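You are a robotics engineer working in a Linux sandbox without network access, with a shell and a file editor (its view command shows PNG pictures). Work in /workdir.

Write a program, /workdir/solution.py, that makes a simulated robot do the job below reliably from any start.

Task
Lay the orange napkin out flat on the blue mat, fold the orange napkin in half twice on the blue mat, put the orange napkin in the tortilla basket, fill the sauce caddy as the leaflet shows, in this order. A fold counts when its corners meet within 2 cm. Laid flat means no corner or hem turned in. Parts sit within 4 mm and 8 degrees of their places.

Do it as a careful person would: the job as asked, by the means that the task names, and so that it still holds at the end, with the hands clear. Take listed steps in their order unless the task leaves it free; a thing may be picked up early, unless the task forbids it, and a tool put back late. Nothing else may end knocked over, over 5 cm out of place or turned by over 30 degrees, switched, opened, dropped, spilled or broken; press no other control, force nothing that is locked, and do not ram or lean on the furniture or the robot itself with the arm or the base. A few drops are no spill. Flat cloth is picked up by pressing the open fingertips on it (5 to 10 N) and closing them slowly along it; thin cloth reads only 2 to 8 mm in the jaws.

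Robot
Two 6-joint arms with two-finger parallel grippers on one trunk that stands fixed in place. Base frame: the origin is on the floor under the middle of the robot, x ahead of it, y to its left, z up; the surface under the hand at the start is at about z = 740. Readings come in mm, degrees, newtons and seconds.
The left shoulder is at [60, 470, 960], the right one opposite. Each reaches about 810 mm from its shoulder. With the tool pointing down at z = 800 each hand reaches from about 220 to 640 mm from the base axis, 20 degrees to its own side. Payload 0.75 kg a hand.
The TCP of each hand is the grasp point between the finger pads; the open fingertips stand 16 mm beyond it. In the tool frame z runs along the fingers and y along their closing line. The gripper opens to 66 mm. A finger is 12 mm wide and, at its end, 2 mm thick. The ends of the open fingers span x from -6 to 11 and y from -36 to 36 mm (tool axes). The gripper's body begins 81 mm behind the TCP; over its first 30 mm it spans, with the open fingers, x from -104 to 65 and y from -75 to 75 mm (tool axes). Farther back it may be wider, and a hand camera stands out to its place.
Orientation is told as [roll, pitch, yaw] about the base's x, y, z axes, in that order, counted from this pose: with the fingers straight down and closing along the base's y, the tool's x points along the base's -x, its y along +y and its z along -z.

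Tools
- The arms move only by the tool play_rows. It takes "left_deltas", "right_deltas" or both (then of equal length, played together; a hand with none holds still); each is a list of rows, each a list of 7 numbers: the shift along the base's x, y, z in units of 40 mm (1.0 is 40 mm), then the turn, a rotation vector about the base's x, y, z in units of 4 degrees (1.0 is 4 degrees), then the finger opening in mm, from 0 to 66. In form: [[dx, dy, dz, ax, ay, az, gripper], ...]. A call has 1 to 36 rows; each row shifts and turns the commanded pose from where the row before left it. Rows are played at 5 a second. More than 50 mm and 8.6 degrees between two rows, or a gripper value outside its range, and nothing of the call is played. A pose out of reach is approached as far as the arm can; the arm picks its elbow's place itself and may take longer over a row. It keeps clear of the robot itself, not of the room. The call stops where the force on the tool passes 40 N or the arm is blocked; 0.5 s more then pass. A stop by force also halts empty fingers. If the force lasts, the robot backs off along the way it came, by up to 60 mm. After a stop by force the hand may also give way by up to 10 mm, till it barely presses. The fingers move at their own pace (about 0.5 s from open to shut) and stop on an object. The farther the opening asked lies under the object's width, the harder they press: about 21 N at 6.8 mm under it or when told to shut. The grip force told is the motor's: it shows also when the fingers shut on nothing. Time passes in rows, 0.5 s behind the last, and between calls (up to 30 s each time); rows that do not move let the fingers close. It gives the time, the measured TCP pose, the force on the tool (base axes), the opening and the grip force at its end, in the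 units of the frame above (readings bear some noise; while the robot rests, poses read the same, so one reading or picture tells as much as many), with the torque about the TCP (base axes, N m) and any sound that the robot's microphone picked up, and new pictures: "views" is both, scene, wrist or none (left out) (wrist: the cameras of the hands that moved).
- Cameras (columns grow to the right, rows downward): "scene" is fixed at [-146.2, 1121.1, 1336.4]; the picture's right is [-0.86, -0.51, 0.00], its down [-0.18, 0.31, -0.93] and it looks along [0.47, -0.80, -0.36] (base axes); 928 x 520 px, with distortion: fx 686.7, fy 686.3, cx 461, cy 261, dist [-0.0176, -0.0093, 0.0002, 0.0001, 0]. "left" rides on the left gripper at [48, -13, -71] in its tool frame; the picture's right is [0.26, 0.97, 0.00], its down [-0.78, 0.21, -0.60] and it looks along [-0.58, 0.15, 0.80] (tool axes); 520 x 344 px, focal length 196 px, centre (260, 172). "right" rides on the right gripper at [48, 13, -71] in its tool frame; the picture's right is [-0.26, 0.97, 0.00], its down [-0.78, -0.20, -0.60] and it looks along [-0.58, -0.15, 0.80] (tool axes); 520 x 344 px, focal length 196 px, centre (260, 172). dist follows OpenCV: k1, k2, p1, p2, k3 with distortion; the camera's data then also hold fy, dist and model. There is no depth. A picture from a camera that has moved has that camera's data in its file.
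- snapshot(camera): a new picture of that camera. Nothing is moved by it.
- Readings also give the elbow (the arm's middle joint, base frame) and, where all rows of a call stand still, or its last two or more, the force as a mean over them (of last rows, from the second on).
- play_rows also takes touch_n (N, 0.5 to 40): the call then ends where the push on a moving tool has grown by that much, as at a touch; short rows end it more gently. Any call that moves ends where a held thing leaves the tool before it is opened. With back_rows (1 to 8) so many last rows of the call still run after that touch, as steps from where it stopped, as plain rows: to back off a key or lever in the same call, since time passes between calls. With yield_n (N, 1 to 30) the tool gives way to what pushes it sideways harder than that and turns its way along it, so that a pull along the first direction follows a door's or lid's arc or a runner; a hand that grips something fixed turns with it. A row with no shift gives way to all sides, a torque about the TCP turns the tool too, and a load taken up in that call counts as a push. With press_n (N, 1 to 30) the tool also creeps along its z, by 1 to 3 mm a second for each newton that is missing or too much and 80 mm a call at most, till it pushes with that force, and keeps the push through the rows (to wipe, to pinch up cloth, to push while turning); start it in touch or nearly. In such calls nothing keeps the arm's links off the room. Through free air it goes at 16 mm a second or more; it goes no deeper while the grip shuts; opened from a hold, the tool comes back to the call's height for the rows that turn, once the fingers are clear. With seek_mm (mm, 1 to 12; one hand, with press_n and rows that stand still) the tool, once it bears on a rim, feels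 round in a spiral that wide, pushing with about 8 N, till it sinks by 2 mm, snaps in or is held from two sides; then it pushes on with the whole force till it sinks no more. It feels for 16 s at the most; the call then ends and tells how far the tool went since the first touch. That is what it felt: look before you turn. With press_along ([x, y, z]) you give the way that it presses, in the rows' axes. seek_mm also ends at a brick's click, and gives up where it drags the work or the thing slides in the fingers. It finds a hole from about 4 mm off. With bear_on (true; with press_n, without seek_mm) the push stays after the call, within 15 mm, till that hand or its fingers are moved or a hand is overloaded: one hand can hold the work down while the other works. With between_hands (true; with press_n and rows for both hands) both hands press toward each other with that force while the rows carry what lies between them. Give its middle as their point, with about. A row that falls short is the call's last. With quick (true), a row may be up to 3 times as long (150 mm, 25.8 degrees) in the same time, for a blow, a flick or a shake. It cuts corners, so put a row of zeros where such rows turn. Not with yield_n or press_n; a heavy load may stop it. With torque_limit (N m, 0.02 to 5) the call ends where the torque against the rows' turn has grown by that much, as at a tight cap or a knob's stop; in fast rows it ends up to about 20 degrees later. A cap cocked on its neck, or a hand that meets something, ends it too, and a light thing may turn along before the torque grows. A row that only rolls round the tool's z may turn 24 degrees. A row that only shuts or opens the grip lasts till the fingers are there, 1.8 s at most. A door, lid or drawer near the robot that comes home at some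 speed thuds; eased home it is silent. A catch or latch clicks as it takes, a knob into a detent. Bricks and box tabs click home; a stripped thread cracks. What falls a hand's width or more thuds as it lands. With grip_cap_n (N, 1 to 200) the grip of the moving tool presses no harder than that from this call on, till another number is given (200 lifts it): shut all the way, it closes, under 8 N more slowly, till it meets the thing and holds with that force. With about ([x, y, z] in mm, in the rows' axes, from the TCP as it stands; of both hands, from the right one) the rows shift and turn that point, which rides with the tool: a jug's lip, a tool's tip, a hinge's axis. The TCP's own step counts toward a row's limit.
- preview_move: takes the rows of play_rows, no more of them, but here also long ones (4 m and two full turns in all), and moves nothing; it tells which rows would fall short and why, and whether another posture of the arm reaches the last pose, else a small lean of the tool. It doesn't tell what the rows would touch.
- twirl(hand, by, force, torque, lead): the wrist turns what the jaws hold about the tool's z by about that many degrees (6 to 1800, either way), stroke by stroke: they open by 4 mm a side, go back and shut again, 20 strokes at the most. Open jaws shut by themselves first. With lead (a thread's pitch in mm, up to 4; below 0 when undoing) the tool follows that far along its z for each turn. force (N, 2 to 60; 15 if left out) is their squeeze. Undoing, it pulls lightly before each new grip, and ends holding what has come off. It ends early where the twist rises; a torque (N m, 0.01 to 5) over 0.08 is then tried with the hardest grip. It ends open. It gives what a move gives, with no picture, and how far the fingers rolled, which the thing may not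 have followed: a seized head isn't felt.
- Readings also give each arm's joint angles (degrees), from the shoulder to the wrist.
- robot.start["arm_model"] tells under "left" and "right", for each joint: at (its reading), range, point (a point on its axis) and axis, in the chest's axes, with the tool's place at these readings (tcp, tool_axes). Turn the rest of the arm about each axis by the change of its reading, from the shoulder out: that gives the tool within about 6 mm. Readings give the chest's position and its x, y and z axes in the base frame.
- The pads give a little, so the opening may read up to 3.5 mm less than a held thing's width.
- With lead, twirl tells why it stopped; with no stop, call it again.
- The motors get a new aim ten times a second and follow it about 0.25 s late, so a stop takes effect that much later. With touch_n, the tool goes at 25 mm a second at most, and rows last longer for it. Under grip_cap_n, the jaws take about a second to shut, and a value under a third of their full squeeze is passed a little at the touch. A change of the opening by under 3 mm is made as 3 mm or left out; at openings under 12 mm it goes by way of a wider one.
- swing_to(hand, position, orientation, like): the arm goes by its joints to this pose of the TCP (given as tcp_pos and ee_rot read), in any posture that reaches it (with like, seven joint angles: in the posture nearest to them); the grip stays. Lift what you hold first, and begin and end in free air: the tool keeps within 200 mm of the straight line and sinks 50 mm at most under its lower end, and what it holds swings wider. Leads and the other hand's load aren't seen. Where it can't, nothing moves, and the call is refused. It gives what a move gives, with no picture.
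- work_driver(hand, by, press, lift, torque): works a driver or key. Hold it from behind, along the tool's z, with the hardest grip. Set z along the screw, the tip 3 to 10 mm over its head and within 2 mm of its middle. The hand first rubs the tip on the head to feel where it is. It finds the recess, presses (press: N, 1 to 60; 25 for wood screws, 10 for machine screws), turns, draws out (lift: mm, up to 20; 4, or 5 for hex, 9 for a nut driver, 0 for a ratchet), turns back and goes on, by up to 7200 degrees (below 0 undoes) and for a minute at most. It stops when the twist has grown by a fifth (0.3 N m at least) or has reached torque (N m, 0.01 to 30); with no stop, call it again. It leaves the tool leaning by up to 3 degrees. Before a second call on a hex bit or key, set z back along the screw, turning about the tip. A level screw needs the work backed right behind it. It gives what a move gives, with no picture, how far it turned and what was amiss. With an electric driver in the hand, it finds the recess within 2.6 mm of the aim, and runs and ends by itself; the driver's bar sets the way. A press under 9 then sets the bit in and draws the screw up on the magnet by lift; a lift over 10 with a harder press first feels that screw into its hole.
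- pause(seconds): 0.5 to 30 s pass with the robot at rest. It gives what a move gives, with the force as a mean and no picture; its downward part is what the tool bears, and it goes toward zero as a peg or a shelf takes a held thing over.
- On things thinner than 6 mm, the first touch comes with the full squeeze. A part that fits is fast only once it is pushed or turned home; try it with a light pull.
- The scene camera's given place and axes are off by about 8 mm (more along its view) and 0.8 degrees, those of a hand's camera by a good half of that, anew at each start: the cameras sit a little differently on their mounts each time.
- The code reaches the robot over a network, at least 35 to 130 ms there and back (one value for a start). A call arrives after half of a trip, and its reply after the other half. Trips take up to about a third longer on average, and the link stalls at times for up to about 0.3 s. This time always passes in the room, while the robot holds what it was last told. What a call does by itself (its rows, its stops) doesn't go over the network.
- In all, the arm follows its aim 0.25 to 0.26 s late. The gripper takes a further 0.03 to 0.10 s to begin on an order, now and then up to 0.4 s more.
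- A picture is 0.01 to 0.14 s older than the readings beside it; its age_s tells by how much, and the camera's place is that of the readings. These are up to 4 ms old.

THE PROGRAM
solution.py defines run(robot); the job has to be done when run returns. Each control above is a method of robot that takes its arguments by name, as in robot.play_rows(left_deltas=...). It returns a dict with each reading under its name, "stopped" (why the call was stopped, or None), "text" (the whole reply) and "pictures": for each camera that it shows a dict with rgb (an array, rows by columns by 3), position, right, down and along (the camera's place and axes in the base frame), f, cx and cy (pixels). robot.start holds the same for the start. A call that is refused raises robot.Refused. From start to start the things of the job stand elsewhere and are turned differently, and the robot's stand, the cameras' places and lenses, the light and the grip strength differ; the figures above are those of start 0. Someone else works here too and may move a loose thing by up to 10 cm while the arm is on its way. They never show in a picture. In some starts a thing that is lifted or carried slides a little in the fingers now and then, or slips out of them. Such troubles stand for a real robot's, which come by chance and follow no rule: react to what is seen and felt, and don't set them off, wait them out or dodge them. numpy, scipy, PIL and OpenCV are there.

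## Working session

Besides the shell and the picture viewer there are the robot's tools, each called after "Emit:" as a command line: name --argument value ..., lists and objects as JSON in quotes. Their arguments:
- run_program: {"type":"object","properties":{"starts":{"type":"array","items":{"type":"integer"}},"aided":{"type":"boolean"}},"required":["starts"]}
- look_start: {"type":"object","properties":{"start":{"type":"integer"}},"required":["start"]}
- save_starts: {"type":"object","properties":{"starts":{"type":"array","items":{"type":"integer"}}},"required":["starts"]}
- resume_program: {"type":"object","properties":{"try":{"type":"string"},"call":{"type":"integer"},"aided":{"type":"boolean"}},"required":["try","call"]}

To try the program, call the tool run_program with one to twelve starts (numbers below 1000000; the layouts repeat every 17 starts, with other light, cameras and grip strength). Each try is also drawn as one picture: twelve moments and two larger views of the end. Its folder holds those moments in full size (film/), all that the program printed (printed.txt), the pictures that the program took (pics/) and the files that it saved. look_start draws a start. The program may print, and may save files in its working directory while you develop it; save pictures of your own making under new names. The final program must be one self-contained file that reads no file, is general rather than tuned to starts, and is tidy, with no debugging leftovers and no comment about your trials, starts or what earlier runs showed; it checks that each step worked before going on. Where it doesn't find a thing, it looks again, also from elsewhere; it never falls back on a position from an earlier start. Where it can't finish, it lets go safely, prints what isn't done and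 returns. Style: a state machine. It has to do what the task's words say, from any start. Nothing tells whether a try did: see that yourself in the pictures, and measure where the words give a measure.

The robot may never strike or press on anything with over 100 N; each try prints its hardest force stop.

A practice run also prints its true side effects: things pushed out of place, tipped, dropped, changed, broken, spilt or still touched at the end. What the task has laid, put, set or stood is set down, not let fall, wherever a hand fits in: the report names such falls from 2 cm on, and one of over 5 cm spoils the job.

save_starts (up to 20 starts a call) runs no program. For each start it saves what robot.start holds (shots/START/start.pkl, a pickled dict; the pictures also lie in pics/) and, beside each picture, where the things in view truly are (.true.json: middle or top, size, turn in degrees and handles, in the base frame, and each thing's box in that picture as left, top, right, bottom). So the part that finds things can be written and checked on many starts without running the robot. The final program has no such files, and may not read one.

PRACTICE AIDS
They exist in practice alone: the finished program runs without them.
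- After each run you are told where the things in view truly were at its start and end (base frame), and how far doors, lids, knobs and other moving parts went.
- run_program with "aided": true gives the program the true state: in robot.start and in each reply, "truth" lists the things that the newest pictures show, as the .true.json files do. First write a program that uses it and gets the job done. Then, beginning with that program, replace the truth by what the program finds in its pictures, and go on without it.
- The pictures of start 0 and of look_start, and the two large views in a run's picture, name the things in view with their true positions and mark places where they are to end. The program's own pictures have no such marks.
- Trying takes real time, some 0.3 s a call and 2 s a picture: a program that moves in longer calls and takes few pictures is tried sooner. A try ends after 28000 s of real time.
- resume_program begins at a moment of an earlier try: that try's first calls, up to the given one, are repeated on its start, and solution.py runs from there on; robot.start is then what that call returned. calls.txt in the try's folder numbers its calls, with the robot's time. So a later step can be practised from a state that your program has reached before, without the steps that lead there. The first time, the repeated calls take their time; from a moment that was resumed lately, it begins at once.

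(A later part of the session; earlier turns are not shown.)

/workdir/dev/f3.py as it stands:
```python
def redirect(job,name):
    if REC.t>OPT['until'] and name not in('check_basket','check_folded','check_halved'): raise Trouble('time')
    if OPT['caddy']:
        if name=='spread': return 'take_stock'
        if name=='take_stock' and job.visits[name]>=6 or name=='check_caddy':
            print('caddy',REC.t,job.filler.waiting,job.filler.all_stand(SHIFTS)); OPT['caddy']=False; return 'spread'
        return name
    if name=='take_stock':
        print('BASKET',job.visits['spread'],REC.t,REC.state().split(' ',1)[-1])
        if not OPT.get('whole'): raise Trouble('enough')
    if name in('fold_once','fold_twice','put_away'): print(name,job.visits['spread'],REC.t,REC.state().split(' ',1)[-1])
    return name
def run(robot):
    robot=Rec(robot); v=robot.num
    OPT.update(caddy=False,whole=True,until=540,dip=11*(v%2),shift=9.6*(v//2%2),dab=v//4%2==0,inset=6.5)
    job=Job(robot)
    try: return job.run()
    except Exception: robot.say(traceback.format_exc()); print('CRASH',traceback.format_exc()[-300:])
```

```bash
cd /workdir; python3 dev/ev.py 041 57 58 59 60 62 64 66 67 68 fold | cut -c1-900
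```

```text
--- 57 
  fold_once#211 Ll2,3 Lr-1,2 NN [229:49 h2,12] strips[20,-1,-6,0] N[-10,-13][14,-13] strips[11,-2,0,8] N[-1,-1][1,-1] strips[12,-1,-1,9] N[-2,-1][1,-1] strips[12,0,2,10] N[-2,-1][-1,-1] strips[11,-2,-1,10] N[-1,-0][-1,-0] strips[10,-2,2,10] N[0,0][-0,0] [278:49 h17,30] strips[19,-4,2,10] N[-9,-5][-0,-5] strips[1,-6,-5,11] N[13,9][-2,8] strips[25,1,5,11] N[-14,-9][-0,-8] strips[0,-6,-4,10] N[13,9][-1,8] strips[20,2,4,12] N[-10,-5][-1,-5] strips[0,-6,-2,10] N[13,8][-0,7] [337:49 h12,30]
--- 58 
  fold_once#115 Ll1,0 Lr-2,2 NN [133:52 h22,24] strips[-6,16,8,26] N[9,17][-21,17] strips[-8,12,3,4] N[9,4][2,4] strips[26,18,4,4] N[-16,-11][5,-12] strips[24,7,2,11] N[-14,-7][-1,-7] strips[26,0,-6,10] N[-16,-9][0,-9] strips[2,26,-8,10] N[9,8][-5,8] [192:48 h4,6] strips[18,-4,-6,7] N[-8,-6][3,-6] strips[2,30,-8,12] N[2,6][-8,5] strips[13,-9,30,7] N[-7,-3][-1,-3] strips[1,24,28,6] N[9,6][-2,6] strips[4,-7,-4,6] N[6,1][4,1] strips[24,0,2,10] N[-14,-8][0,-8] [250:48 h8,19]
--- 59 
  fold_once#113 Ll1,1 Lr-3,0 Lr0,1 NN [135:54 h25,29] strips[22,20,14,22] N[-11,-0][-11,-0] strips[12,3,7,9] 
  fold_twice#147 Ll-1,-3 Lr-0,2 Ll3,1 Ll-4,-0 NN bare100.0,w1.7 [177:27 q70] Q[30.0,8.5][24.0,8.5] N[-24,-9] [191:27 q85] Q[16.5,5.5][10.5,5.5] N[-11,-5] [203:28 q91] Q[13.0,5.0][7.0,5.0] 
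  put_away#209 lS+ [221:29 b67]
--- 60 
  fold_once#103 Ll1,0 Lr-2,1 Lr-1,3 NN [123:50 h2,4] strips[2,2,-4,2] N[4,-3][11,-3] strips[2,2,2,7] N[6,3][2,3] strips[6,6,4,8] 
  fold_twice#143 [147:50 h6,7] strips[6,5,1,8] N[4,1][1,1] strips[6,6,1,8] N[3,1][2,1] strips[7,6,0,8] N[3,1][2,1] strips[8,6,1,8] N[2,0][2,0] strips[10,7,-2,8] N[1,-1][2,-1] strips[9,7,-1,8] N[1,-0][2,-0] [201:50 h7,9] strips[10,7,1,8] N[1,-1][2,-1] strips[9,7,0,8] N[1,-1][2,-1] strips[10,7,2,8] 
  fold_twice#218 [222:50 h7,9] strips[9,7,2,8] 
  fold_twice#226 [230:50 h7,9] strips[9,7,1,8] N[1,-1][2,-1] strips[9,7,1,8] N[1,-0][2,-0] strips[9,7,1,8] N[1,-0][2,-0] strips[9,7,0,9] N[1,0][1,0] strips[8,6,0,8] N[2,-0][2,-0] strips[9,7,0,8] N[1,-1][2,-1] [280:50 h7,9] strips[9,6,1,8] N[1,-1][2,-0] strips[9,6,2,8] N[1,-1][2,-0] strips[9,7,0,8] N[1,-1][2,-0] strips[9,7,2,8] 
  fold_twice#310 [314:50 h7,9] strips[10,6,1,8] N[1,-1][2,-1] strips[8,6,0,8] N[2,0][1,0] strips[8,7,2,8] 
  fold_twice#333 [338:50 h7,8] strips[8,6,-1,8] N[2,0][1,0] strips[8,7,1,8] N[1,0][1,0] strips[8,6,2,8] 
  fold_twice#356 [360:50 h7,9] strips[8,6,0,8] N[2,-0][2,-0] strips[8,6,2,8] N[2,-0][2,-0] strips[9,6,-1,8] N[1,-0][2,-0] strips[8,7,0,8] N[1,0][1,0] strips[8,6,2,8] 
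  fold_twice#393 [397:50 h8,9] strips[8,6,0,8] N[2,0][1,0] strips[8,6,1,8] N[1,0][1,0] strips[9,6,1,8] N[1,-1][2,-0] strips[9,6,0,8] N[1,-0][2,-0] strips[9,6,1,8] N[1,-0][2,-0] strips[9,7,0,8] N[1,-0][2,-0] [449:50 h8,9] strips[9,7,0,8] N[1,-0][2,-0] strips[9,7,0,8] N[1,-0][2,-0] strips[10,7,0,8] N[1,-1][2,-1] strips[8,6,2,8] N[1,0][1,0] strips[8,6,2,8]
--- 62 
  fold_once#226 Ll1,-5 Lr-3,0 Ll-1,-0 Lr3,0 Lr-1,3 NN [255:54 h20,40] strips[24,24,12,23] N[-14,-1][-13,-1] strips[12,8,-2,10] N[-2,-1][1,-1] strips[12,9,-2,9] N[-1,-1][1,-1] strips[11,10,-1,11] 
  fold_twice#286 [290:51 h13,37] strips[11,12,2,10] 
  fold_twice#294 Ll-3,-4 Lr-0,-4 Ll-1,2 Ll-2,1 lN- rN+ Ll3,7 Ll-1,2 lN+ bare91.7,w2.2 [337:25 q43] Q[6.0,7.5][0.0,7.5]
--- 64 
  fold_once#123 Ll1,1 Lr-2,-0 Lr0,2 NN [143:51 h1,4] strips[-1,-6,30,1] N[9,0][9,0] strips[8,4,0,10] N[2,1][0,1] strips[9,0,2,9] N[1,0][1,0] strips[8,6,0,9] N[1,0][1,0] strips[10,2,1,10] N[0,0][0,0] strips[9,6,1,9] N[1,0][1,0] [190:51 h11,12] strips[9,0,-6,9] N[1,0][1,0] strips[8,2,-4,9] N[2,1][1,1] strips[8,-1,-6,9] N[1,0][1,0] strips[9,4,-9,9] N[1,0][1,0] strips[8,3,-7,8] N[2,-0][2,-0] strips[9,4,-6,8] N[1,-1][2,-1] [235:51 h13,13]
--- 66 
  fold_once#155 Ll2,1 Lr-4,-3 Lr5,2 Lr-2,2 NN [183:53 h21,26] strips[17,6,19,22] N[-7,3][-12,3] strips[10,-2,6,10] N[0,-0][0,-0] strips[10,0,12,10] 
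  fold_twice#200 Ll1,-1 Lr5,-2 Lr-5,-1 Lr-0,2 NN bare100.0,w2.2 [228:26 q19] Q[10.0,3.0][4.0,3.0] 
  put_away#234 lS+ [246:26 b18]
--- 67 
  fold_once#124 Ll0,3 Lr-2,1 Ll1,-2 NN [144:54 h24,24] strips[22,14,12,24] N[-13,0][-14,0] strips[11,-1,-2,12] N[-1,0][-2,0] strips[11,0,0,12] N[-1,0][-2,0] strips[12,-2,0,12] N[-2,1][-3,1] strips[12,-1,0,12] N[-2,0][-2,0] strips[12,-3,0,12] N[-2,-0][-2,-0] [202:51 h10,13] strips[10,-2,0,12] N[-1,1][-2,1] strips[11,0,-2,12] N[-1,1][-2,1] strips[12,0,1,12] N[-2,0][-2,0] strips[12,0,0,12] N[-1,-0][-1,-0] strips[11,0,1,12] N[-1,0][-2,0] strips[12,-2,0,11] N[-2,-1][-1,-1] [257:51 h11,16]
--- 68 
  fold_once#83 Ll2,2 Lr-1,1 Ll2,1 NN [104:50 h9,25] strips[0,-8,-2,16] N[14,11][-6,11] strips[13,14,-2,10] 
  fold_twice#117 Ll-1,4 Lr2,-1 Ll2,-2 Ll-1,2 lN- rN+ Ll-10,10 Ll-2,-0 lN+ bare100.0,w1.7 [154:27 q56] Q[0.5,0.0][-6.6,-9.1] N[5,10] [166:27 q49] Q[-2.0,1.5][-6.6,-11.5] N[5,12] [179:27 q44] Q[-1.5,5.0][-6.6,5.0] 
  put_away#182 lS+ [196:28 b46]
```

```bash
cd /workdir; wc -l src/*.py dev/f3.py; cat src/a_core.py src/c_rig.py
```

```text
   328 src/a_core.py
   146 src/b_calib.py
   180 src/c_rig.py
   115 src/d_room.py
   230 src/e_sheet.py
   290 src/f_cloth.py
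   343 src/g_napkin.py
   332 src/h_things.py
   377 src/i_caddy.py
   187 src/m_job.py
    92 src/z_dev.py
    18 dev/f3.py
  2638 total
"""Spread and fold the napkin, lay it in the basket, then fill the sauce caddy.

Lengths are in mm and angles in degrees. All poses are true poses in the base
frame: each arm first calibrates itself on the mat and on its own fingers.
"""
import functools
import itertools
import re

import cv2
import numpy as np
from scipy.ndimage import (gaussian_filter, gaussian_filter1d, map_coordinates, maximum_filter,
                           maximum_filter1d, median_filter)
from scipy.optimize import least_squares

HANDS = ("left", "right")
UP = np.array([0.0, 0.0, 1.0])
TABLE_Z = 740.0
MAT_Z = 742.0
MAT_HALF = np.array([190.0, 200.0])
OPEN = 66.0
TIP = np.array([3.5, 0.0, 16.0])    # middle between the fingertips, tool frame
WRIST_REACH = 592.0                 # from the shoulder to the wrist, with a margin
HAND_LENGTH = 200.0                 # from the wrist to the TCP
LEAST_RISE = 12.5                   # of the upper arm over the level
LINK_LENGTH = 305.0                 # upper arm and forearm

# Balls (x, y, z in the tool frame, radius) that cover the hand's body and one shut finger.
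BODY = np.array([[-3, y, -96, 21] for y in np.linspace(-56, 56, 6)]
                + [[x, y, z, radius] for y in (-12, 12) for x, z, radius in
                   ((48, -78, 17), (25, -88, 13), (-38, -122, 20), (-64, -116, 22), (-88, -104, 21))]
                + [[0, 0, -130, 38], [0, 0, -168, 42]])
FINGER = np.array([[3, 2, 11, 5], [3, 4, -3, 8], [2, 7, -19, 13], [12, 11, -44, 15], [-12, 11, -44, 15],
                   [-2, 20, -70, 22]])

# Outline of the two open fingers in the left camera's view (tool frame):
# inner edge, tip, outer edge. The right camera sees its mirror image.
FINGERS = np.array([
    [[-14.6, -35.3, -46.7], [-1.4, -32.9, 16.1], [9.0, -32.9, 16.1], [21.2, -50.8, -36.7]],
    [[-14.8, 33.1, -46.7], [-1.4, 32.9, 16.0], [8.8, 32.9, 16.1], [18.0, 43.6, -22.0]]])


class Trouble(Exception):
    """The job cannot go on."""


# ---------------------------------------------------------------- geometry

def unit(v):
    return np.asarray(v, float) / (np.linalg.norm(v) + 1e-9)


def norm(v):
    return np.linalg.norm(v, axis=-1)


def wrap(angle, period=360.0):
    return (angle + period / 2) % period - period / 2


def bearing(v):
    return np.degrees(np.arctan2(v[1], v[0]))


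def along(angle):
    return np.array([np.cos(np.radians(angle)), np.sin(np.radians(angle))])


def across(v):
    """The plane vector turned by a quarter turn to the left."""
    return np.array([-v[1], v[0]])


def at(xy, z):
    return np.array([xy[0], xy[1], z], float)


def turn(rotvec):
    return cv2.Rodrigues(np.radians(np.asarray(rotvec, float)))[0]


def turn_of(matrix):
    return np.degrees(cv2.Rodrigues(np.asarray(matrix, float))[0].ravel())


def turn2(angle):
    return turn([0, 0, angle])[:2, :2]


def tool(heading, tilt=0.0, roll=0.0):
    """Tool axes: the camera looks towards `heading`, the fingers lean that way by `tilt`."""
    return turn([0, 0, heading]) @ turn([0, -tilt, 0]) @ turn([roll, 0, 0]) @ np.diag([-1.0, 1, -1])


def sample(image, pixels):
    return map_coordinates(image, [pixels[..., 1], pixels[..., 0]], order=1, mode="nearest")


class View:
    """A picture with the pose of its camera."""

    def __init__(self, picture, axes, position):
        self.rgb, self.axes, self.position = picture["rgb"], axes, position
        self.focal = picture["f"]
        self.centre = np.array([picture["cx"], picture["cy"]]) - 0.5
        self.fingers = []

    def free(self):
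        """The part of the picture that the fingers do not hide."""
        free = np.ones(self.rgb.shape[:2], np.uint8)
        for root, inner, outer, back in self.fingers:
            outline = [inner + 6 * (root - inner), inner, outer, outer + 9 * (back - outer)]
            cv2.fillPoly(free, [np.int32(outline)], 0)
        return cv2.erode(free, np.ones((7, 7)))

    def project(self, points):
        local = (np.asarray(points) - self.position) @ self.axes
        return local[..., :2] / np.maximum(local[..., 2:], 1.0) * self.focal + self.centre

    def rays(self, pixels):
        flat = (np.asarray(pixels, float) - self.centre) / self.focal
        return np.concatenate([flat, np.ones(flat.shape[:-1] + (1,))], -1) @ self.axes.T

    def on_plane(self, pixels, z):
        rays = self.rays(pixels)
        depth = (z - self.position[2]) / np.minimum(rays[..., 2:], -0.02)
        return self.position[:2] + depth * rays[..., :2]

    def shows(self, pixels, margin=0):
        size = np.array(self.rgb.shape[1::-1])
        return np.all((pixels >= margin) & (pixels <= size - 1 - margin), axis=-1)

    def sees(self, pixels):
        return self.shows(pixels, 1) & (sample(self.free, pixels) > 0)


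# ---------------------------------------------------------------- one arm

class Arm:
    """Kinematics of one arm, and the errors that lie between its readings and the truth."""

    JOINTS = [0, 1, 3, 4, 5, 6]
    # Spread of: six joint offsets, base shift, camera turn and camera shift on the hand.
    SPREAD = np.array([1.3, 0.6, 0.6, 3, 2, 3] + [5.0] * 3 + [0.45] * 3 + [4.5] * 3)
    # How far friction holds each joint back, and how far it sags under the wrist and the tool.
    PLAY = np.array([0.28, -0.12, 0.4, 0.07, 0.07, 0.29])
    SAG = np.array([[0, 0.49, 1.14, 0, 0, 0], [0, 1.0, -0.28, 1.95, 1.39, 0]])

    def __init__(self, side, start):
        model = start["arm_model"][side]
        chest = np.array(start["chest position"])
        self.side = side
        self.sign = 1 if side == "left" else -1
        self.zero = np.array(model["at"])[self.JOINTS]
        self.limits = np.array(model["range"])[self.JOINTS]
        self.joint_axes = [unit(a) for a in np.array(model["axis"])[self.JOINTS]]
        self.joint_points = np.array(model["point"])[self.JOINTS] + chest
        self.shoulder = self.joint_points[1]
        u, _, v = np.linalg.svd(np.array(model["tool_axes"]).T)
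        self.zero_pose = u @ v, np.array(model["tcp"]) + chest
        self.roll_sign = np.sign(self.joint_axes[5] @ self.zero_pose[0][:, 2])
        self.errors = np.zeros(15)
        self.grip = OPEN
        self.note(start)
        self.ways = np.zeros(6)                 # the way that each joint last turned
        self.lead = self.needed_lead(self.joints)    # from the tool to its command

    def note(self, reply):
        roll, pitch, yaw = reply[self.side + "_ee_rot"]
        self.read_axes = tool(yaw, -pitch, roll)
        self.read_tcp = np.array(reply[self.side + "_tcp_pos"])
        self.joints = np.array(reply[self.side + "_joint angles"])[self.JOINTS]
        self.width = reply[self.side + "_gripper_width"]
        self.force = np.array(reply[self.side + "_force"])

    def forward(self, joints):
        """Tool axes, TCP and Jacobian."""
        rot, shift, axes, points = np.eye(3), np.zeros(3), [], []
        for axis, point, angle in zip(self.joint_axes, self.joint_points, joints - self.zero):
            axes.append(rot @ axis)
            points.append(rot @ point + shift)
            step = turn(axes[-1] * angle)
            rot, shift = step @ rot, step @ (shift - points[-1]) + points[-1]
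        tcp = rot @ self.zero_pose[1] + shift
        jacobian = np.vstack([np.transpose(axes), np.radians(np.cross(axes, tcp - points).T)])
        return rot @ self.zero_pose[0], tcp, jacobian

    def solve(self, axes, tcp, joints):
        """Joint angles for a pose, going on from the given ones."""
        for _ in range(25):
            now_axes, now_tcp, jacobian = self.forward(joints)
            miss = np.r_[turn_of(axes @ now_axes.T), tcp - now_tcp]
            if norm(miss) < 0.05:
                break
            joints = joints + self.joint_step(jacobian, miss)
            joints[2] = max(joints[2], 12)
        return joints

    @staticmethod
    def joint_step(jacobian, motion):
        step = np.linalg.solve(jacobian.T @ jacobian + 0.003 * np.eye(6), jacobian.T @ motion)
        return step * min(1.0, 20 / (np.abs(step).max() + 1e-9))

    def needed_lead(self, joints):
        """The turn and shift by which the command must lead the tool against sag and friction."""
        axes, _, jacobian = self.forward(joints)
        hand = np.radians(np.cross(jacobian[:3].T, HAND_LENGTH * axes[:, 2])[:, 2])
        levers = np.array([jacobian[5] - hand, jacobian[5]]) / 10
        play = self.PLAY + [0, abs(levers[0, 1]), 0, 0, 0, 0]
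        return jacobian @ ((self.SAG * levers).sum(0) + self.ways * play)

    def leading(self, rows, press):
        """The rows to command so that the soft arm follows the given ones."""
        joints, led = self.joints, []
        strain = (self.lead - self.needed_lead(joints)) * bool(press)
        for row in rows:
            motion = np.r_[4 * np.array(row[3:6]), 40 * np.array(row[:3])]
            step = self.joint_step(self.forward(joints)[2], motion)
            joints = joints + step
            joints[2] = max(joints[2], 12)
            self.ways = np.clip(self.ways + 14 * step * (np.abs(step) > 0.02), -1, 1)
            self.lead[:3] = turn(motion[:3]) @ self.lead[:3]
            extra = self.needed_lead(joints) + strain - self.lead
            for share in (1, 0.5, 0.25, 0):
                whole = motion + share * extra
                if norm(whole[:3]) < 8.55 and norm(whole[3:]) < 49.8:
                    break
            self.lead = self.lead + share * extra
            led.append([*whole[3:] / 40, *whole[:3] / 4, row[6]])
        return np.array(led)

    def follow(self, reply, rows, press):
        """Take in the reply to these rows; a press leaves the command behind and below the tool."""
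        axes, tcp = self.read_axes, self.read_tcp
        self.note(reply)
        self.grip = float(rows[-1][6])
        if "now the measured one" in reply["text"]:
            self.lead = np.zeros(6)
        elif press:
            asked = np.sum(rows, 0)
            self.lead[:3] += 4 * asked[3:6] - turn_of(self.read_axes @ axes.T)
            self.lead[3:5] += 40 * asked[:2] - (self.read_tcp - tcp)[:2]
            reach = norm((self.read_tcp - self.shoulder)[:2]) / 1000
            self.lead[5] = self.needed_lead(self.joints)[5] - 4.5 * reach ** 2 * (press + 1.5)
        else:
            self.lead = self.needed_lead(self.joints)

    def correction(self, joints, errors):
        """The rigid motion that takes the hand as it is read to the hand as it is."""
        read_axes, read_tcp, _ = self.forward(joints)
        axes, tcp, _ = self.forward(joints + errors[:6])
        rot = axes @ read_axes.T
        return rot, tcp + errors[6:9] - rot @ read_tcp

    def pose(self):
        """True tool axes and the true place of the fingertips."""
        rot, shift = self.correction(self.joints, self.errors)
        axes = rot @ self.read_axes
        return axes, rot @ self.read_tcp + shift + axes @ TIP

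    def reading_for(self, axes, tip, joints):
        """The axes, TCP and joint angles that are read when the fingertips truly stand so."""
        offsets = self.errors[:6]
        joints = self.solve(axes, tip - axes @ TIP - self.errors[6:9], joints + offsets) - offsets
        if abs(wrap(joints[3])) > 130:
            joints[3:] = joints[3] + 180, -joints[4], joints[5] + 180
        joints[3], joints[5] = wrap(joints[3]), np.clip(wrap(joints[5]), -166, 166)
        return self.forward(joints)[:2] + (joints,)

    def overreach(self, axes, tip):
        """By about how much the wrist lies too far or too low for the arm; at most 0 if in reach."""
        span = tip - axes @ TIP - HAND_LENGTH * axes[:, 2] - self.shoulder
        length = norm(span)
        rise = np.arcsin(span[2] / length) + np.arccos(min(length / (2 * LINK_LENGTH), 1))
        return max(length - WRIST_REACH, 3 * (LEAST_RISE - np.degrees(rise)))

    def outward(self, point):
        return bearing(np.asarray(point)[:2] - self.shoulder[:2])

    def leaned(self, tip, axes, least=0.0):
        """These tool axes, leaning away from the shoulder as far as it takes to reach the point."""
        sideways = at(-across(along(self.outward(tip))), 0)
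        best = np.inf, axes
        for lean in np.arange(least, 70, 1.5):
            leaning = turn(lean * sideways) @ axes
            beyond = self.overreach(leaning, tip)
            if beyond <= 0:
                return leaning
            best = min(best, (beyond + lean / 20, leaning), key=lambda entry: entry[0])
        return best[1]

    def balls(self, axes, tip, opening=OPEN):
        """Centres and radii of balls that cover the hand and the forearm."""
        hand = np.vstack([BODY, FINGER + [0, opening / 2, 0, 0],
                          FINGER * [1, -1, 1, 1] - [0, opening / 2, 0, 0]])
        tcp = tip - axes @ TIP
        wrist = tcp - HAND_LENGTH * axes[:, 2]
        span = wrist - self.shoulder
        rise = np.sqrt(max(LINK_LENGTH ** 2 - span @ span / 4, 0))
        elbow = wrist - span / 2 + rise * unit(np.cross(np.cross(span, UP), span))
        forearm = np.linspace(wrist, elbow, 8)
        return np.vstack([tcp + hand[:, :3] @ axes.T, forearm]), np.r_[hand[:, 3], [40.0] * 8]

    def raw(self, picture):
        """A picture of this hand's camera together with the arm's readings."""
        return dict(picture, joints=self.joints, tool=self.read_axes, tcp=self.read_tcp,
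                    width=self.width)

    def mounted(self, raw, errors):
        """The view in the tool frame."""
        axes = raw["tool"].T @ np.column_stack([raw["right"], raw["down"], raw["along"]])
        position = raw["tool"].T @ (raw["position"] - raw["tcp"])
        return View(raw, turn(errors[9:12]) @ axes, position + errors[12:15])

    def view(self, raw, errors=None):
        """The view in the base frame."""
        errors = self.errors if errors is None else errors
        local = self.mounted(raw, errors)
        rot, shift = self.correction(raw["joints"], errors)
        position = rot @ (raw["tcp"] + raw["tool"] @ local.position) + shift
        view = View(raw, rot @ raw["tool"] @ local.axes, position)
        view.fingers = local.project(self.fingers(raw["width"]))
        return view

    def fingers(self, opening=OPEN):
        inward = np.array([[[0, 1, 0]], [[0, -1, 0]]]) * (OPEN - opening) / 2
        return (FINGERS + inward) * [1, self.sign, 1]


# ---------------------------------------------------------------- both arms

def pose(tip=None, axes=None, grip=None, pace=45.0):
    """A waypoint of the fingertips; what is left out stays. `pace` is in mm a row."""
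    return tip, axes, grip, pace


def apart(first, second):
    """The least distance between two sets of balls."""
    return (norm(first[0][:, None] - second[0]) - first[1][:, None] - second[1]).min()


def in_step(ways):
    """The hands' ways as lists of equal length."""
    ways = {side: way if isinstance(way, list) else [way] for side, way in ways.items()}
    count = max(map(len, ways.values()))
    return {side: way + [pose()] * (count - len(way)) for side, way in ways.items()}


class Leg:
    """A straight move between two readings; the wrist rolls the way that its range allows."""

    def __init__(self, arm, here, there, grip, pace):
        self.start, self.shift, self.grip = here[0], there[1] - here[1], grip
        self.roll = np.array([0, 0, arm.roll_sign * (there[2][5] - here[2][5])])
        self.swing = turn_of(there[0] @ turn(-self.roll) @ here[0].T)
        turning = max(norm(turn_of(self.axes(u + 0.01) @ self.axes(u).T)) for u in (0, 0.5, 1))
        self.rows = max(norm(self.shift) / pace, 100 * turning / 8.4, 1)

    def axes(self, share):
        return turn(self.swing * share) @ self.start @ turn(self.roll * share)

    def played(self, shares):
        return [[*self.shift * (b - a) / 40, *turn_of(self.axes(b) @ self.axes(a).T) / 4, self.grip]
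                for a, b in zip(shares, shares[1:])]


class Rig:
    """Moves the arms to true poses and takes pictures."""

    def __init__(self, robot):
        self.robot = robot
        self.arms = {side: Arm(side, robot.start) for side in HANDS}
        self.reply = robot.start
        self.stopped = None
        self.patience = 3

    def tip(self, side):
        return self.arms[side].pose()[1]

    def axes(self, side):
        return self.arms[side].pose()[0]

    def play(self, rows, **options):
        """Play rows in as many calls as they need; gives the number of a row that fell short."""
        total, press = len(next(iter(rows.values()))), options.get("press_n")
        for first in range(0, total, 36):
            parts = {side: np.array(r[first:first + 36], float) for side, r in rows.items()}
            led = {side + "_deltas": self.arms[side].leading(part, press).tolist()
                   for side, part in parts.items()}
            self.reply = self.robot.play_rows(**led, **options)
            self.stopped = self.reply["stopped"]
            for side, arm in self.arms.items():
                if side in parts:
                    arm.follow(self.reply, parts[side], press)
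                else:
                    arm.note(self.reply)
            short = re.search(r"out of reach.*?row (\d+)", self.reply["text"])
            if self.stopped or short:
                return first + int(short.group(1)) if short and not self.stopped else None
        return None

    def move(self, ways, rest=0, **options):
        """Go through each hand's waypoints, the hands keeping step; true unless stopped."""
        ways = in_step(ways)
        count = len(next(iter(ways.values())))
        legs = {side: self.legs(self.arms[side], way) for side, way in ways.items()}
        rows, ends = {side: [] for side in ways}, []
        for number in range(count):
            steps = int(np.ceil(max(legs[side][number].rows for side in ways)))
            shares = np.linspace(0, 1, steps + 1)
            if number == count - 1 and max(norm(legs[s][number].shift) for s in ways) > 13 * steps:
                shares = np.insert(shares, -1, 1 - 0.32 / steps)
            for side in ways:
                rows[side] += legs[side][number].played(shares)
            ends.append(len(rows[side]))
        for side in ways:
            rows[side] += [[0] * 6 + [rows[side][-1][6]]] * rest
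        short = self.play(rows, **options)
        # A row that falls short ends its call: go on from there, but not for ever.
        if short and short < ends[-1] and self.patience > 0:
            self.patience -= 1
            done = np.searchsorted(ends, short, side="right")
            self.move({side: way[done:] for side, way in ways.items()}, rest, **options)
            self.patience += 1
        return not self.stopped

    @staticmethod
    def legs(arm, way):
        (axes, tip), grip = arm.pose(), arm.grip
        here, legs = (arm.read_axes, arm.read_tcp, arm.joints), []
        for new_tip, new_axes, new_grip, pace in way:
            grip = grip if new_grip is None else new_grip
            there = here
            if new_tip is not None or new_axes is not None:
                tip = tip if new_tip is None else np.asarray(new_tip, float)
                axes = axes if new_axes is None else new_axes
                there = arm.reading_for(arm.leaned(tip, axes), tip, here[2])
            legs.append(Leg(arm, here, there, grip, pace))
            here = there
        return legs

    def settle(self, goals, within=2.0, tries=2):
        """Take up what the soft joints left of a move; goals are (tip, axes) for each hand."""
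        for _ in range(tries):
            off = {s: pose(*goal, pace=6) for s, goal in goals.items()
                   if norm(goal[0] - self.tip(s)) > within}
            if not off:
                break
            self.move(off)

    def picture(self, side):
        """A new picture of a hand's camera, with the readings."""
        return self.arms[side].raw(self.robot.snapshot(camera=side)["pictures"][side])

    def view(self, side):
        return self.arms[side].view(self.picture(side))

    def closest(self, *turns):
        """How close the arms come to each other over these moves."""
        poses, least = {side: arm.pose() for side, arm in self.arms.items()}, np.inf
        for ways in map(in_step, turns):
            for stops in zip(*ways.values()):
                goals = dict(poses)
                for side, (tip, axes, _, _) in zip(ways, stops):
                    tip = poses[side][1] if tip is None else np.asarray(tip)
                    goals[side] = self.arms[side].leaned(tip, poses[side][0] if axes is None else axes), tip
                for share in np.linspace(0.2, 1, 5):
                    least = min(least, apart(*(self.arms[side].balls(
                        turn(share * turn_of(goals[side][0] @ axes.T)) @ axes,
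                        tip + share * (goals[side][1] - tip)) for side, (axes, tip) in poses.items())))
                poses = goals
        return least

    def travel(self, ways, **options):
        """Move through free air: both hands at once, or in turn if they would come too close."""
        plans = [[ways]]
        if len(ways) == 2:
            plans += [[{side: ways[side]} for side in order] for order in (HANDS, HANDS[::-1])]
        turns = max(plans, key=lambda plan: min(self.closest(*plan) + 8 * (len(plan) == 1), 40))
        return all([self.move(ways, **options) for ways in turns])

    def look(self, ways):
        """Move, come to rest and give the views of the hands that moved."""
        self.travel(ways, rest=2)
        return [self.view(side) for side in ways]


# Left-hand poses (x, y, z, heading, tilt) for the calibration; the right hand mirrors them.
SURVEY = {
    "left": [(330, 150, 960, -45, -10), (400, 140, 890, -92, 0), (400, 110, 880, -52, 28),
             (290, 150, 830, -48, 10), (300, 110, 1030, -5, -15), (520, 200, 960, -100, 5)],
    "right": [(330, -200, 960, 45, -10), (400, -200, 900, 92, 0), (400, -170, 900, 52, 28),
              (300, -170, 900, 40, 5), (300, -150, 1030, 5, -15), (540, -420, 980, 110, 15)]}


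def survey(rig, lift=0.0):
    """Photograph the mat from several postures and calibrate the arms; gives the mat's place."""
    raws = {side: [] for side in HANDS}
    for stops in zip(*(SURVEY[side] for side in HANDS)):
        rig.move({side: pose([x, y, z + lift], tool(heading, tilt), OPEN)
                  for side, (x, y, z, heading, tilt) in zip(HANDS, stops)}, rest=2)
        for side in HANDS:
            raws[side].append(rig.picture(side))
    for arm in rig.arms.values():
        arm.errors = np.zeros(15)
    mat, miss = calibrate(rig.arms, raws)
    return mat if miss < 1.0 else None
```

```bash
cd /workdir; cat src/f_cloth.py
```

```text
# ---------------------------------------------------------------- handling cloth

CREEP = 2.5    # a hand slides about so far outward as it starts to press
PRESS = 7.0    # of the fingertips on the cloth, in newtons
DOWN = [0, 0, -1]


class Grab:
    """Where and how a hand pinches cloth; `inward` leads from there into the cloth."""

    def __init__(self, point, inward, opening, heading=None, strict=35.0):
        self.point, self.inward, self.opening, self.strict = np.asarray(point), inward, opening, strict
        self.heading = bearing(inward) if heading is None else heading
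        self.roll, self.still = np.zeros(3), False

    def vary(self):
        """Change the grab after it has missed."""
        self.point, self.opening = self.point + 3 * self.inward, min(self.opening + 6, OPEN)

    def closing(self):
        """Rows that come to bear and then close the fingers, in an unbroken motion."""
        shares = np.r_[[1] * 6, np.linspace(1, 0, 7), 0, 0]
        shifts = -np.diff(shares, prepend=1)[:, None] * at(self.inward, 0) * self.opening / 80
        return stirred(np.c_[shifts * self.still, np.zeros_like(shifts), self.opening * shares])


class EdgeGrab(Grab):
    """One finger, rolled lower, bears beside the cloth and pushes its edge up against the other.

    That one starts `reach` inside the edge; with `still`, it stays there.
    """

    def __init__(self, edge, inward, reach, still=False):
        opening = reach + 11
        super().__init__(edge + (reach - opening / 2) * inward, inward, opening, bearing(inward) + 90, 8.0)
        self.roll, self.still = 5 * at(-across(inward), 0), still

    def vary(self):
        self.opening, self.still = min(self.opening + 7, OPEN), not self.still


class LineGrab(Grab):
    """The fingers close on a line that runs inward from the edge; `stripe` leads from it to a pale stripe."""

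    def __init__(self, edge, inward, inset, stripe, at_hem=True):
        super().__init__(edge + inset * inward, inward, 43, strict=6.0)
        self.inset, self.stripe, self.at_hem = inset, stripe, at_hem

    def aim(self, cloth):
        """Put the point right by a close view of the cloth."""
        inward, beside = self.inward, across(self.inward)
        p0 = self.point  # dev
        self.point = self.point + beside * cloth.stripe_near(self.point + self.stripe, beside, np.outer([4, 36], inward))
        if self.at_hem:
            self.point = cloth.edge_near(self.point - self.inset * inward, inward) + self.inset * inward
        note('aim', s='%.0f' % bearing(inward), off=(self.point - p0) @ beside, deep=(self.point - p0) @ inward, z=cloth.z, _p=self.point, _in=inward, _inset=self.inset, _stripe=self.stripe)  # dev

    def vary(self):
        self.point, self.inset = self.point + 2 * self.inward, self.inset + 2


def stirred(rows):
    """These rows with a tremor too small to matter, so that each takes its time and no more."""
    rows = np.array(rows, float)
    rows[:, 0] += 0.004 * (-1) ** np.arange(len(rows))
    return rows


class Hands:
    """Pinching, carrying and laying down cloth with one hand or both."""

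    def __init__(self, rig, room):
        self.rig, self.room = rig, room
        self.headings = {}    # of the hands that hold cloth

    def tips(self):
        return {side: self.rig.tip(side) for side in self.headings}

    def survey(self):
        """Both hands rise over the mat; gives their views."""
        x, y = self.room.mat[:2]
        return self.tidied(self.rig.look({
            side: [self.raised(side), pose([x - 85, y + 30 + 150 * arm.sign, 1035], tool(-100 * arm.sign, 5), OPEN)]
            for side, arm in self.rig.arms.items()}))

    def tidied(self, views):
        """These views without the other things that have warm colours."""
        self.room.blank_out(views, ["caddy", *CRUETS])
        return views

    def look_at(self, spot, back=150.0):
        """The view of the nearer hand from so far short of a spot on the table."""
        side = "left" if spot[1] > self.room.mat[1] else "right"
        arm, ways = self.rig.arms[side], {s: self.parked(s) for s in HANDS}
        heading, back = arm.outward(spot), min(back, norm(spot - arm.shoulder[:2]) - 270)
        tilt = bearing([330, back + 48]) - 18
        ways[side][1] = pose(at(spot - back * along(heading), 985), tool(heading, tilt), OPEN)
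        self.rig.travel(ways, rest=2)
        return self.tidied([self.rig.view(side)])[0]

    def close_up(self, side, z=None):
        """What a hand sees of cloth at that height, or else at that of its own fingertips."""
        axes, tip = self.rig.arms[side].pose()
        return CloseUp(self.rig.view(side), z or tip[2] - 5.2 * abs(axes[2, 0]))

    def raised(self, side, z=890.0):
        """A waypoint straight over the hand."""
        tip = self.rig.tip(side)
        return pose() if tip[2] > z - 15 else pose(at(tip, z))

    def parked(self, side):
        """The way of an idle hand to where it hinders nothing."""
        sign = self.rig.arms[side].sign
        return [self.raised(side), pose([340, 330 * sign, 1010], tool(-65 * sign, 5), OPEN)]

    def withdraw(self):
        self.rig.travel({side: self.parked(side) for side in HANDS})

    def approach(self, goals, grips):
        """Bring hands over their (tip, axes) goals, an idle one out of the way; true if they got there."""
        ways = {side: self.parked(side) for side in HANDS}
        for side, (tip, axes) in goals.items():
            ways[side] = [self.raised(side), pose(at(tip, 885), axes, grips[side]),
                          pose(tip + 45 * UP, axes), pose(tip + 18 * UP, pace=20)]
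        return self.rig.travel(ways) and all(norm(self.rig.tip(side) - tip - 18 * UP) < 25
                                             for side, (tip, _) in goals.items())

    def plan(self, grabs):
        """Stances for {hand: Grab}, or None if there are none."""
        return self.room.together({
            side: self.room.stances(side, at(grab.point, MAT_Z), grab.heading, grab.opening, grab.strict,
                                    turn(grab.roll))
            for side, grab in grabs.items()})

    def landing(self, side, grab):
        """Where to aim the fingertips so that they come to bear on the grab's point."""
        return at(grab.point - CREEP * along(self.rig.arms[side].outward(grab.point)), MAT_Z)

    def hover(self, grabs, stances):
        """Bring the open fingers just over their points; true if they got there."""
        return self.approach({side: (self.landing(side, grab), stances[side][2]) for side, grab in grabs.items()},
                             {side: grab.opening for side, grab in grabs.items()})

    def land(self, grabs, stances):
        """Lower the open fingers to the cloth; for a line, try until they are seen to bear on it."""
        rig, aims = self.rig, {side: self.landing(side, grab) for side, grab in grabs.items()}
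        for tries_left in (3, 2, 1, 0):
            rig.move({side: pose(aim + 5 * UP, stances[side][2], pace=7) for side, aim in aims.items()})
            if not (tries_left and all(isinstance(grab, LineGrab) for grab in grabs.values())):
                return
            rig.play({side: stirred([[0] * 6 + [grabs[side].opening]] * 5) for side in aims},
                     press_n=PRESS - 2, press_along=DOWN)
            for side in list(aims):
                grab = grabs[side]
                grab.aim(self.close_up(side))
                miss = grab.point - rig.tip(side)[:2]
                note('landed', s=side[0], miss=np.array([miss @ across(grab.inward), miss @ grab.inward]))  # dev
                aims[side] += at(0.75 * miss, 0)
                if abs(miss @ across(grab.inward)) < 2.2 and abs(miss @ grab.inward) < 0.3 * grab.inset:
                    del aims[side]
            if not aims:
                return
            rig.move({side: [pose(rig.tip(side) + 9 * UP, pace=9), pose(aim + 16 * UP, pace=9)]
                      for side, aim in aims.items()})

    def pinch(self, grabs, stances):
        """From just above, pinch the cloth and lift it a little; a hand that gets none tries again."""
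        rig, empty = self.rig, dict(grabs)
        for attempt in range(3):
            if attempt:
                for grab in empty.values():
                    grab.vary()
                rig.move({side: [pose(self.landing(side, grab) + 20 * UP, stances[side][2], grab.opening), pose()]
                          for side, grab in empty.items()})
            self.land(empty, stances)
            self.squeeze(empty)
            w0 = {s: rig.arms[s].width for s in empty}; t0 = {s: rig.arms[s].pose() for s in empty}  # dev
            if isinstance([*empty.values()][0], LineGrab): [rig.picture(s) for s in empty]; note('tuck', _points={s: (g.point, g.inward) for s, g in empty.items()})  # dev
            rig.move({side: [pose(rig.tip(side) + 14 * UP, pace=7), pose()] for side in empty})
            pinched(rig, grabs, empty, attempt, w0, t0)  # dev
            empty = {side: grab for side, grab in empty.items() if not self.grips(side)}
            if not empty:
                break
        self.headings = {side: stances[side][1] for side in grabs}
        return not empty

    def squeeze(self, grabs):
        """Press the open fingertips on the cloth and close them slowly, until they bite."""
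        rig = self.rig
        rig.play({side: grab.closing() for side, grab in grabs.items()}, press_n=PRESS, press_along=DOWN)
        OPT['first'] = {s: (rig.arms[s].width, rig.reply[s + "_finger_force"], bool(rig.stopped)) for s in grabs}  # dev
        for force in (PRESS - 1, 3):
            if all(rig.arms[side].width < 9 and rig.reply[side + "_finger_force"] > 14 for side in grabs):
                break
            rig.play(dict.fromkeys(grabs, stirred(np.zeros((3, 7)))), press_n=force, press_along=DOWN)

    def unpinch(self, grabs):
        """Undo a pinch: press the fingers down again and open them along the cloth."""
        rig, grabs = self.rig, {side: grabs[side] for side in self.headings}
        if not grabs:
            return
        rig.move({side: pose(at(grab.point, MAT_Z + 6), pace=8) for side, grab in grabs.items()})
        rig.play({side: stirred([[0] * 6 + [opening] for opening in (0, 0, 0, 0, 12, 18, 24, 30, 30)])
                  for side in grabs}, press_n=3, press_along=DOWN)
        rig.move({side: pose(rig.tip(side) + 45 * UP, pace=12) for side in grabs})
        self.headings = {}

    def grips(self, side):
        return 0.4 < self.rig.arms[side].width < 15

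    def holding(self):
        return all(map(self.grips, self.headings))

    def forget_empty(self):
        """Hands that have lost the cloth move out of the way."""
        for side in list(self.headings):
            if not self.grips(side):
                del self.headings[side]
                self.rig.move({side: self.parked(side)})

    def carry(self, path, **options):
        """Take the held cloth through ({hand: point}, pace) waypoints; true if it is still held."""
        ways = {side: [] for side in self.headings}
        for tips, pace in path:
            axes = self.room.carrying(tips, self.headings)
            for side in ways:
                ways[side].append(pose(tips[side], axes[side], pace=pace))
        return self.rig.move(ways, **options) and self.holding()

    def shake(self):
        """Jerk the held cloth up and down, so that its folds fall open."""
        rows = [[0, 0, step, 0, 0, 0, 0] for step in (0.75, -1.5, 1.5, -1.5, 0.75, 0, 0)]
        self.rig.play(dict.fromkeys(self.headings, rows), quick=True)

    def release(self, opening=50.0):
        """Open where the hands are, then draw them up."""
        if self.headings:
            self.rig.move({side: [pose(grip=opening), pose(), pose(), pose(), pose(tip + 45 * UP, pace=15)]
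                           for side, tip in self.tips().items()})
        self.headings = {}

    def slip_off(self, onward, dip=0.0):
        """Loosen the fingers and draw them on, so much lower, so that the held edge falls that way."""
        step = at(onward, 0)
        self.rig.move({side: [pose(grip=14), pose(tip - dip * UP, pace=7), pose(tip + 14 * step - dip * UP, pace=7),
                              pose(tip + 26 * step - dip * UP, grip=20, pace=7),
                              pose(tip + 28 * step + 50 * UP, grip=40, pace=16)]
                       for side, tip in self.tips().items()})
        self.headings = {}

    def set_down(self):
        """Lower what is held and let go of it."""
        if self.headings:
            self.rig.move({side: pose(at(tip, MAT_Z + 16), pace=20) for side, tip in self.tips().items()})
            self.release()

    def poise(self, spots, heading, floor):
        """Bring shut fingers just over these spots; gives each hand's (tip, axes) there, or None."""
        stances = self.plan({side: Grab(spot, along(heading), 0, strict=20) for side, spot in spots.items()})
        goals = {side: (at(spots[side], floor), stance[2]) for side, stance in (stances or {}).items()}
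        if goals and self.approach(goals, dict.fromkeys(spots, 0)):
            self.rig.move(dict.fromkeys(spots, pose()))
            return goals
        return None

    def nudge(self, goals, shifts):
        """From their poise, the fingers press lightly on the top layer, draw it along and come back."""
        rig = self.rig
        rig.move({side: pose(tip + 6 * UP, axes, pace=7) for side, (tip, axes) in goals.items()})
        rig.play(dict.fromkeys(goals, stirred(np.zeros((5, 7)))), press_n=2.5, press_along=DOWN)
        ends = {side: rig.tip(side)[:2] + shift for side, shift in shifts.items()}
        for _ in range(4):
            rests = {side: end - rig.tip(side)[:2] for side, end in ends.items()}
            if max(map(norm, rests.values())) < 1.5:
                break
            rig.play({side: [[*rest / 160, 0, 0, 0, 0, 0]] * 4 for side, rest in rests.items()},
                     press_n=2.5, press_along=DOWN)
        rig.move({side: [pose(rig.tip(side) + 22 * UP, pace=11), pose(tip + 20 * UP, axes, pace=12)]
                  for side, (tip, axes) in goals.items()}, rest=1)
        note('nudged', **{s[0]: np.round(shifts[s]).tolist() for s in shifts})  # dev

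    def dab(self, side, goal, corner):
        """From their poise, the fingers glide out over a corner that may curl up and press it flat."""
        rig, (tip, axes) = self.rig, goal
        end = at(corner + 10 * unit(tip[:2] - corner), tip[2])
        rig.move({side: [pose(tip + 9 * UP, axes, pace=8), pose(end + 8 * UP, pace=8)]})
        rig.play({side: stirred(np.zeros((5, 7)))}, press_n=4, press_along=DOWN)
        rig.move({side: pose(rig.tip(side) + 45 * UP, pace=15)})
```

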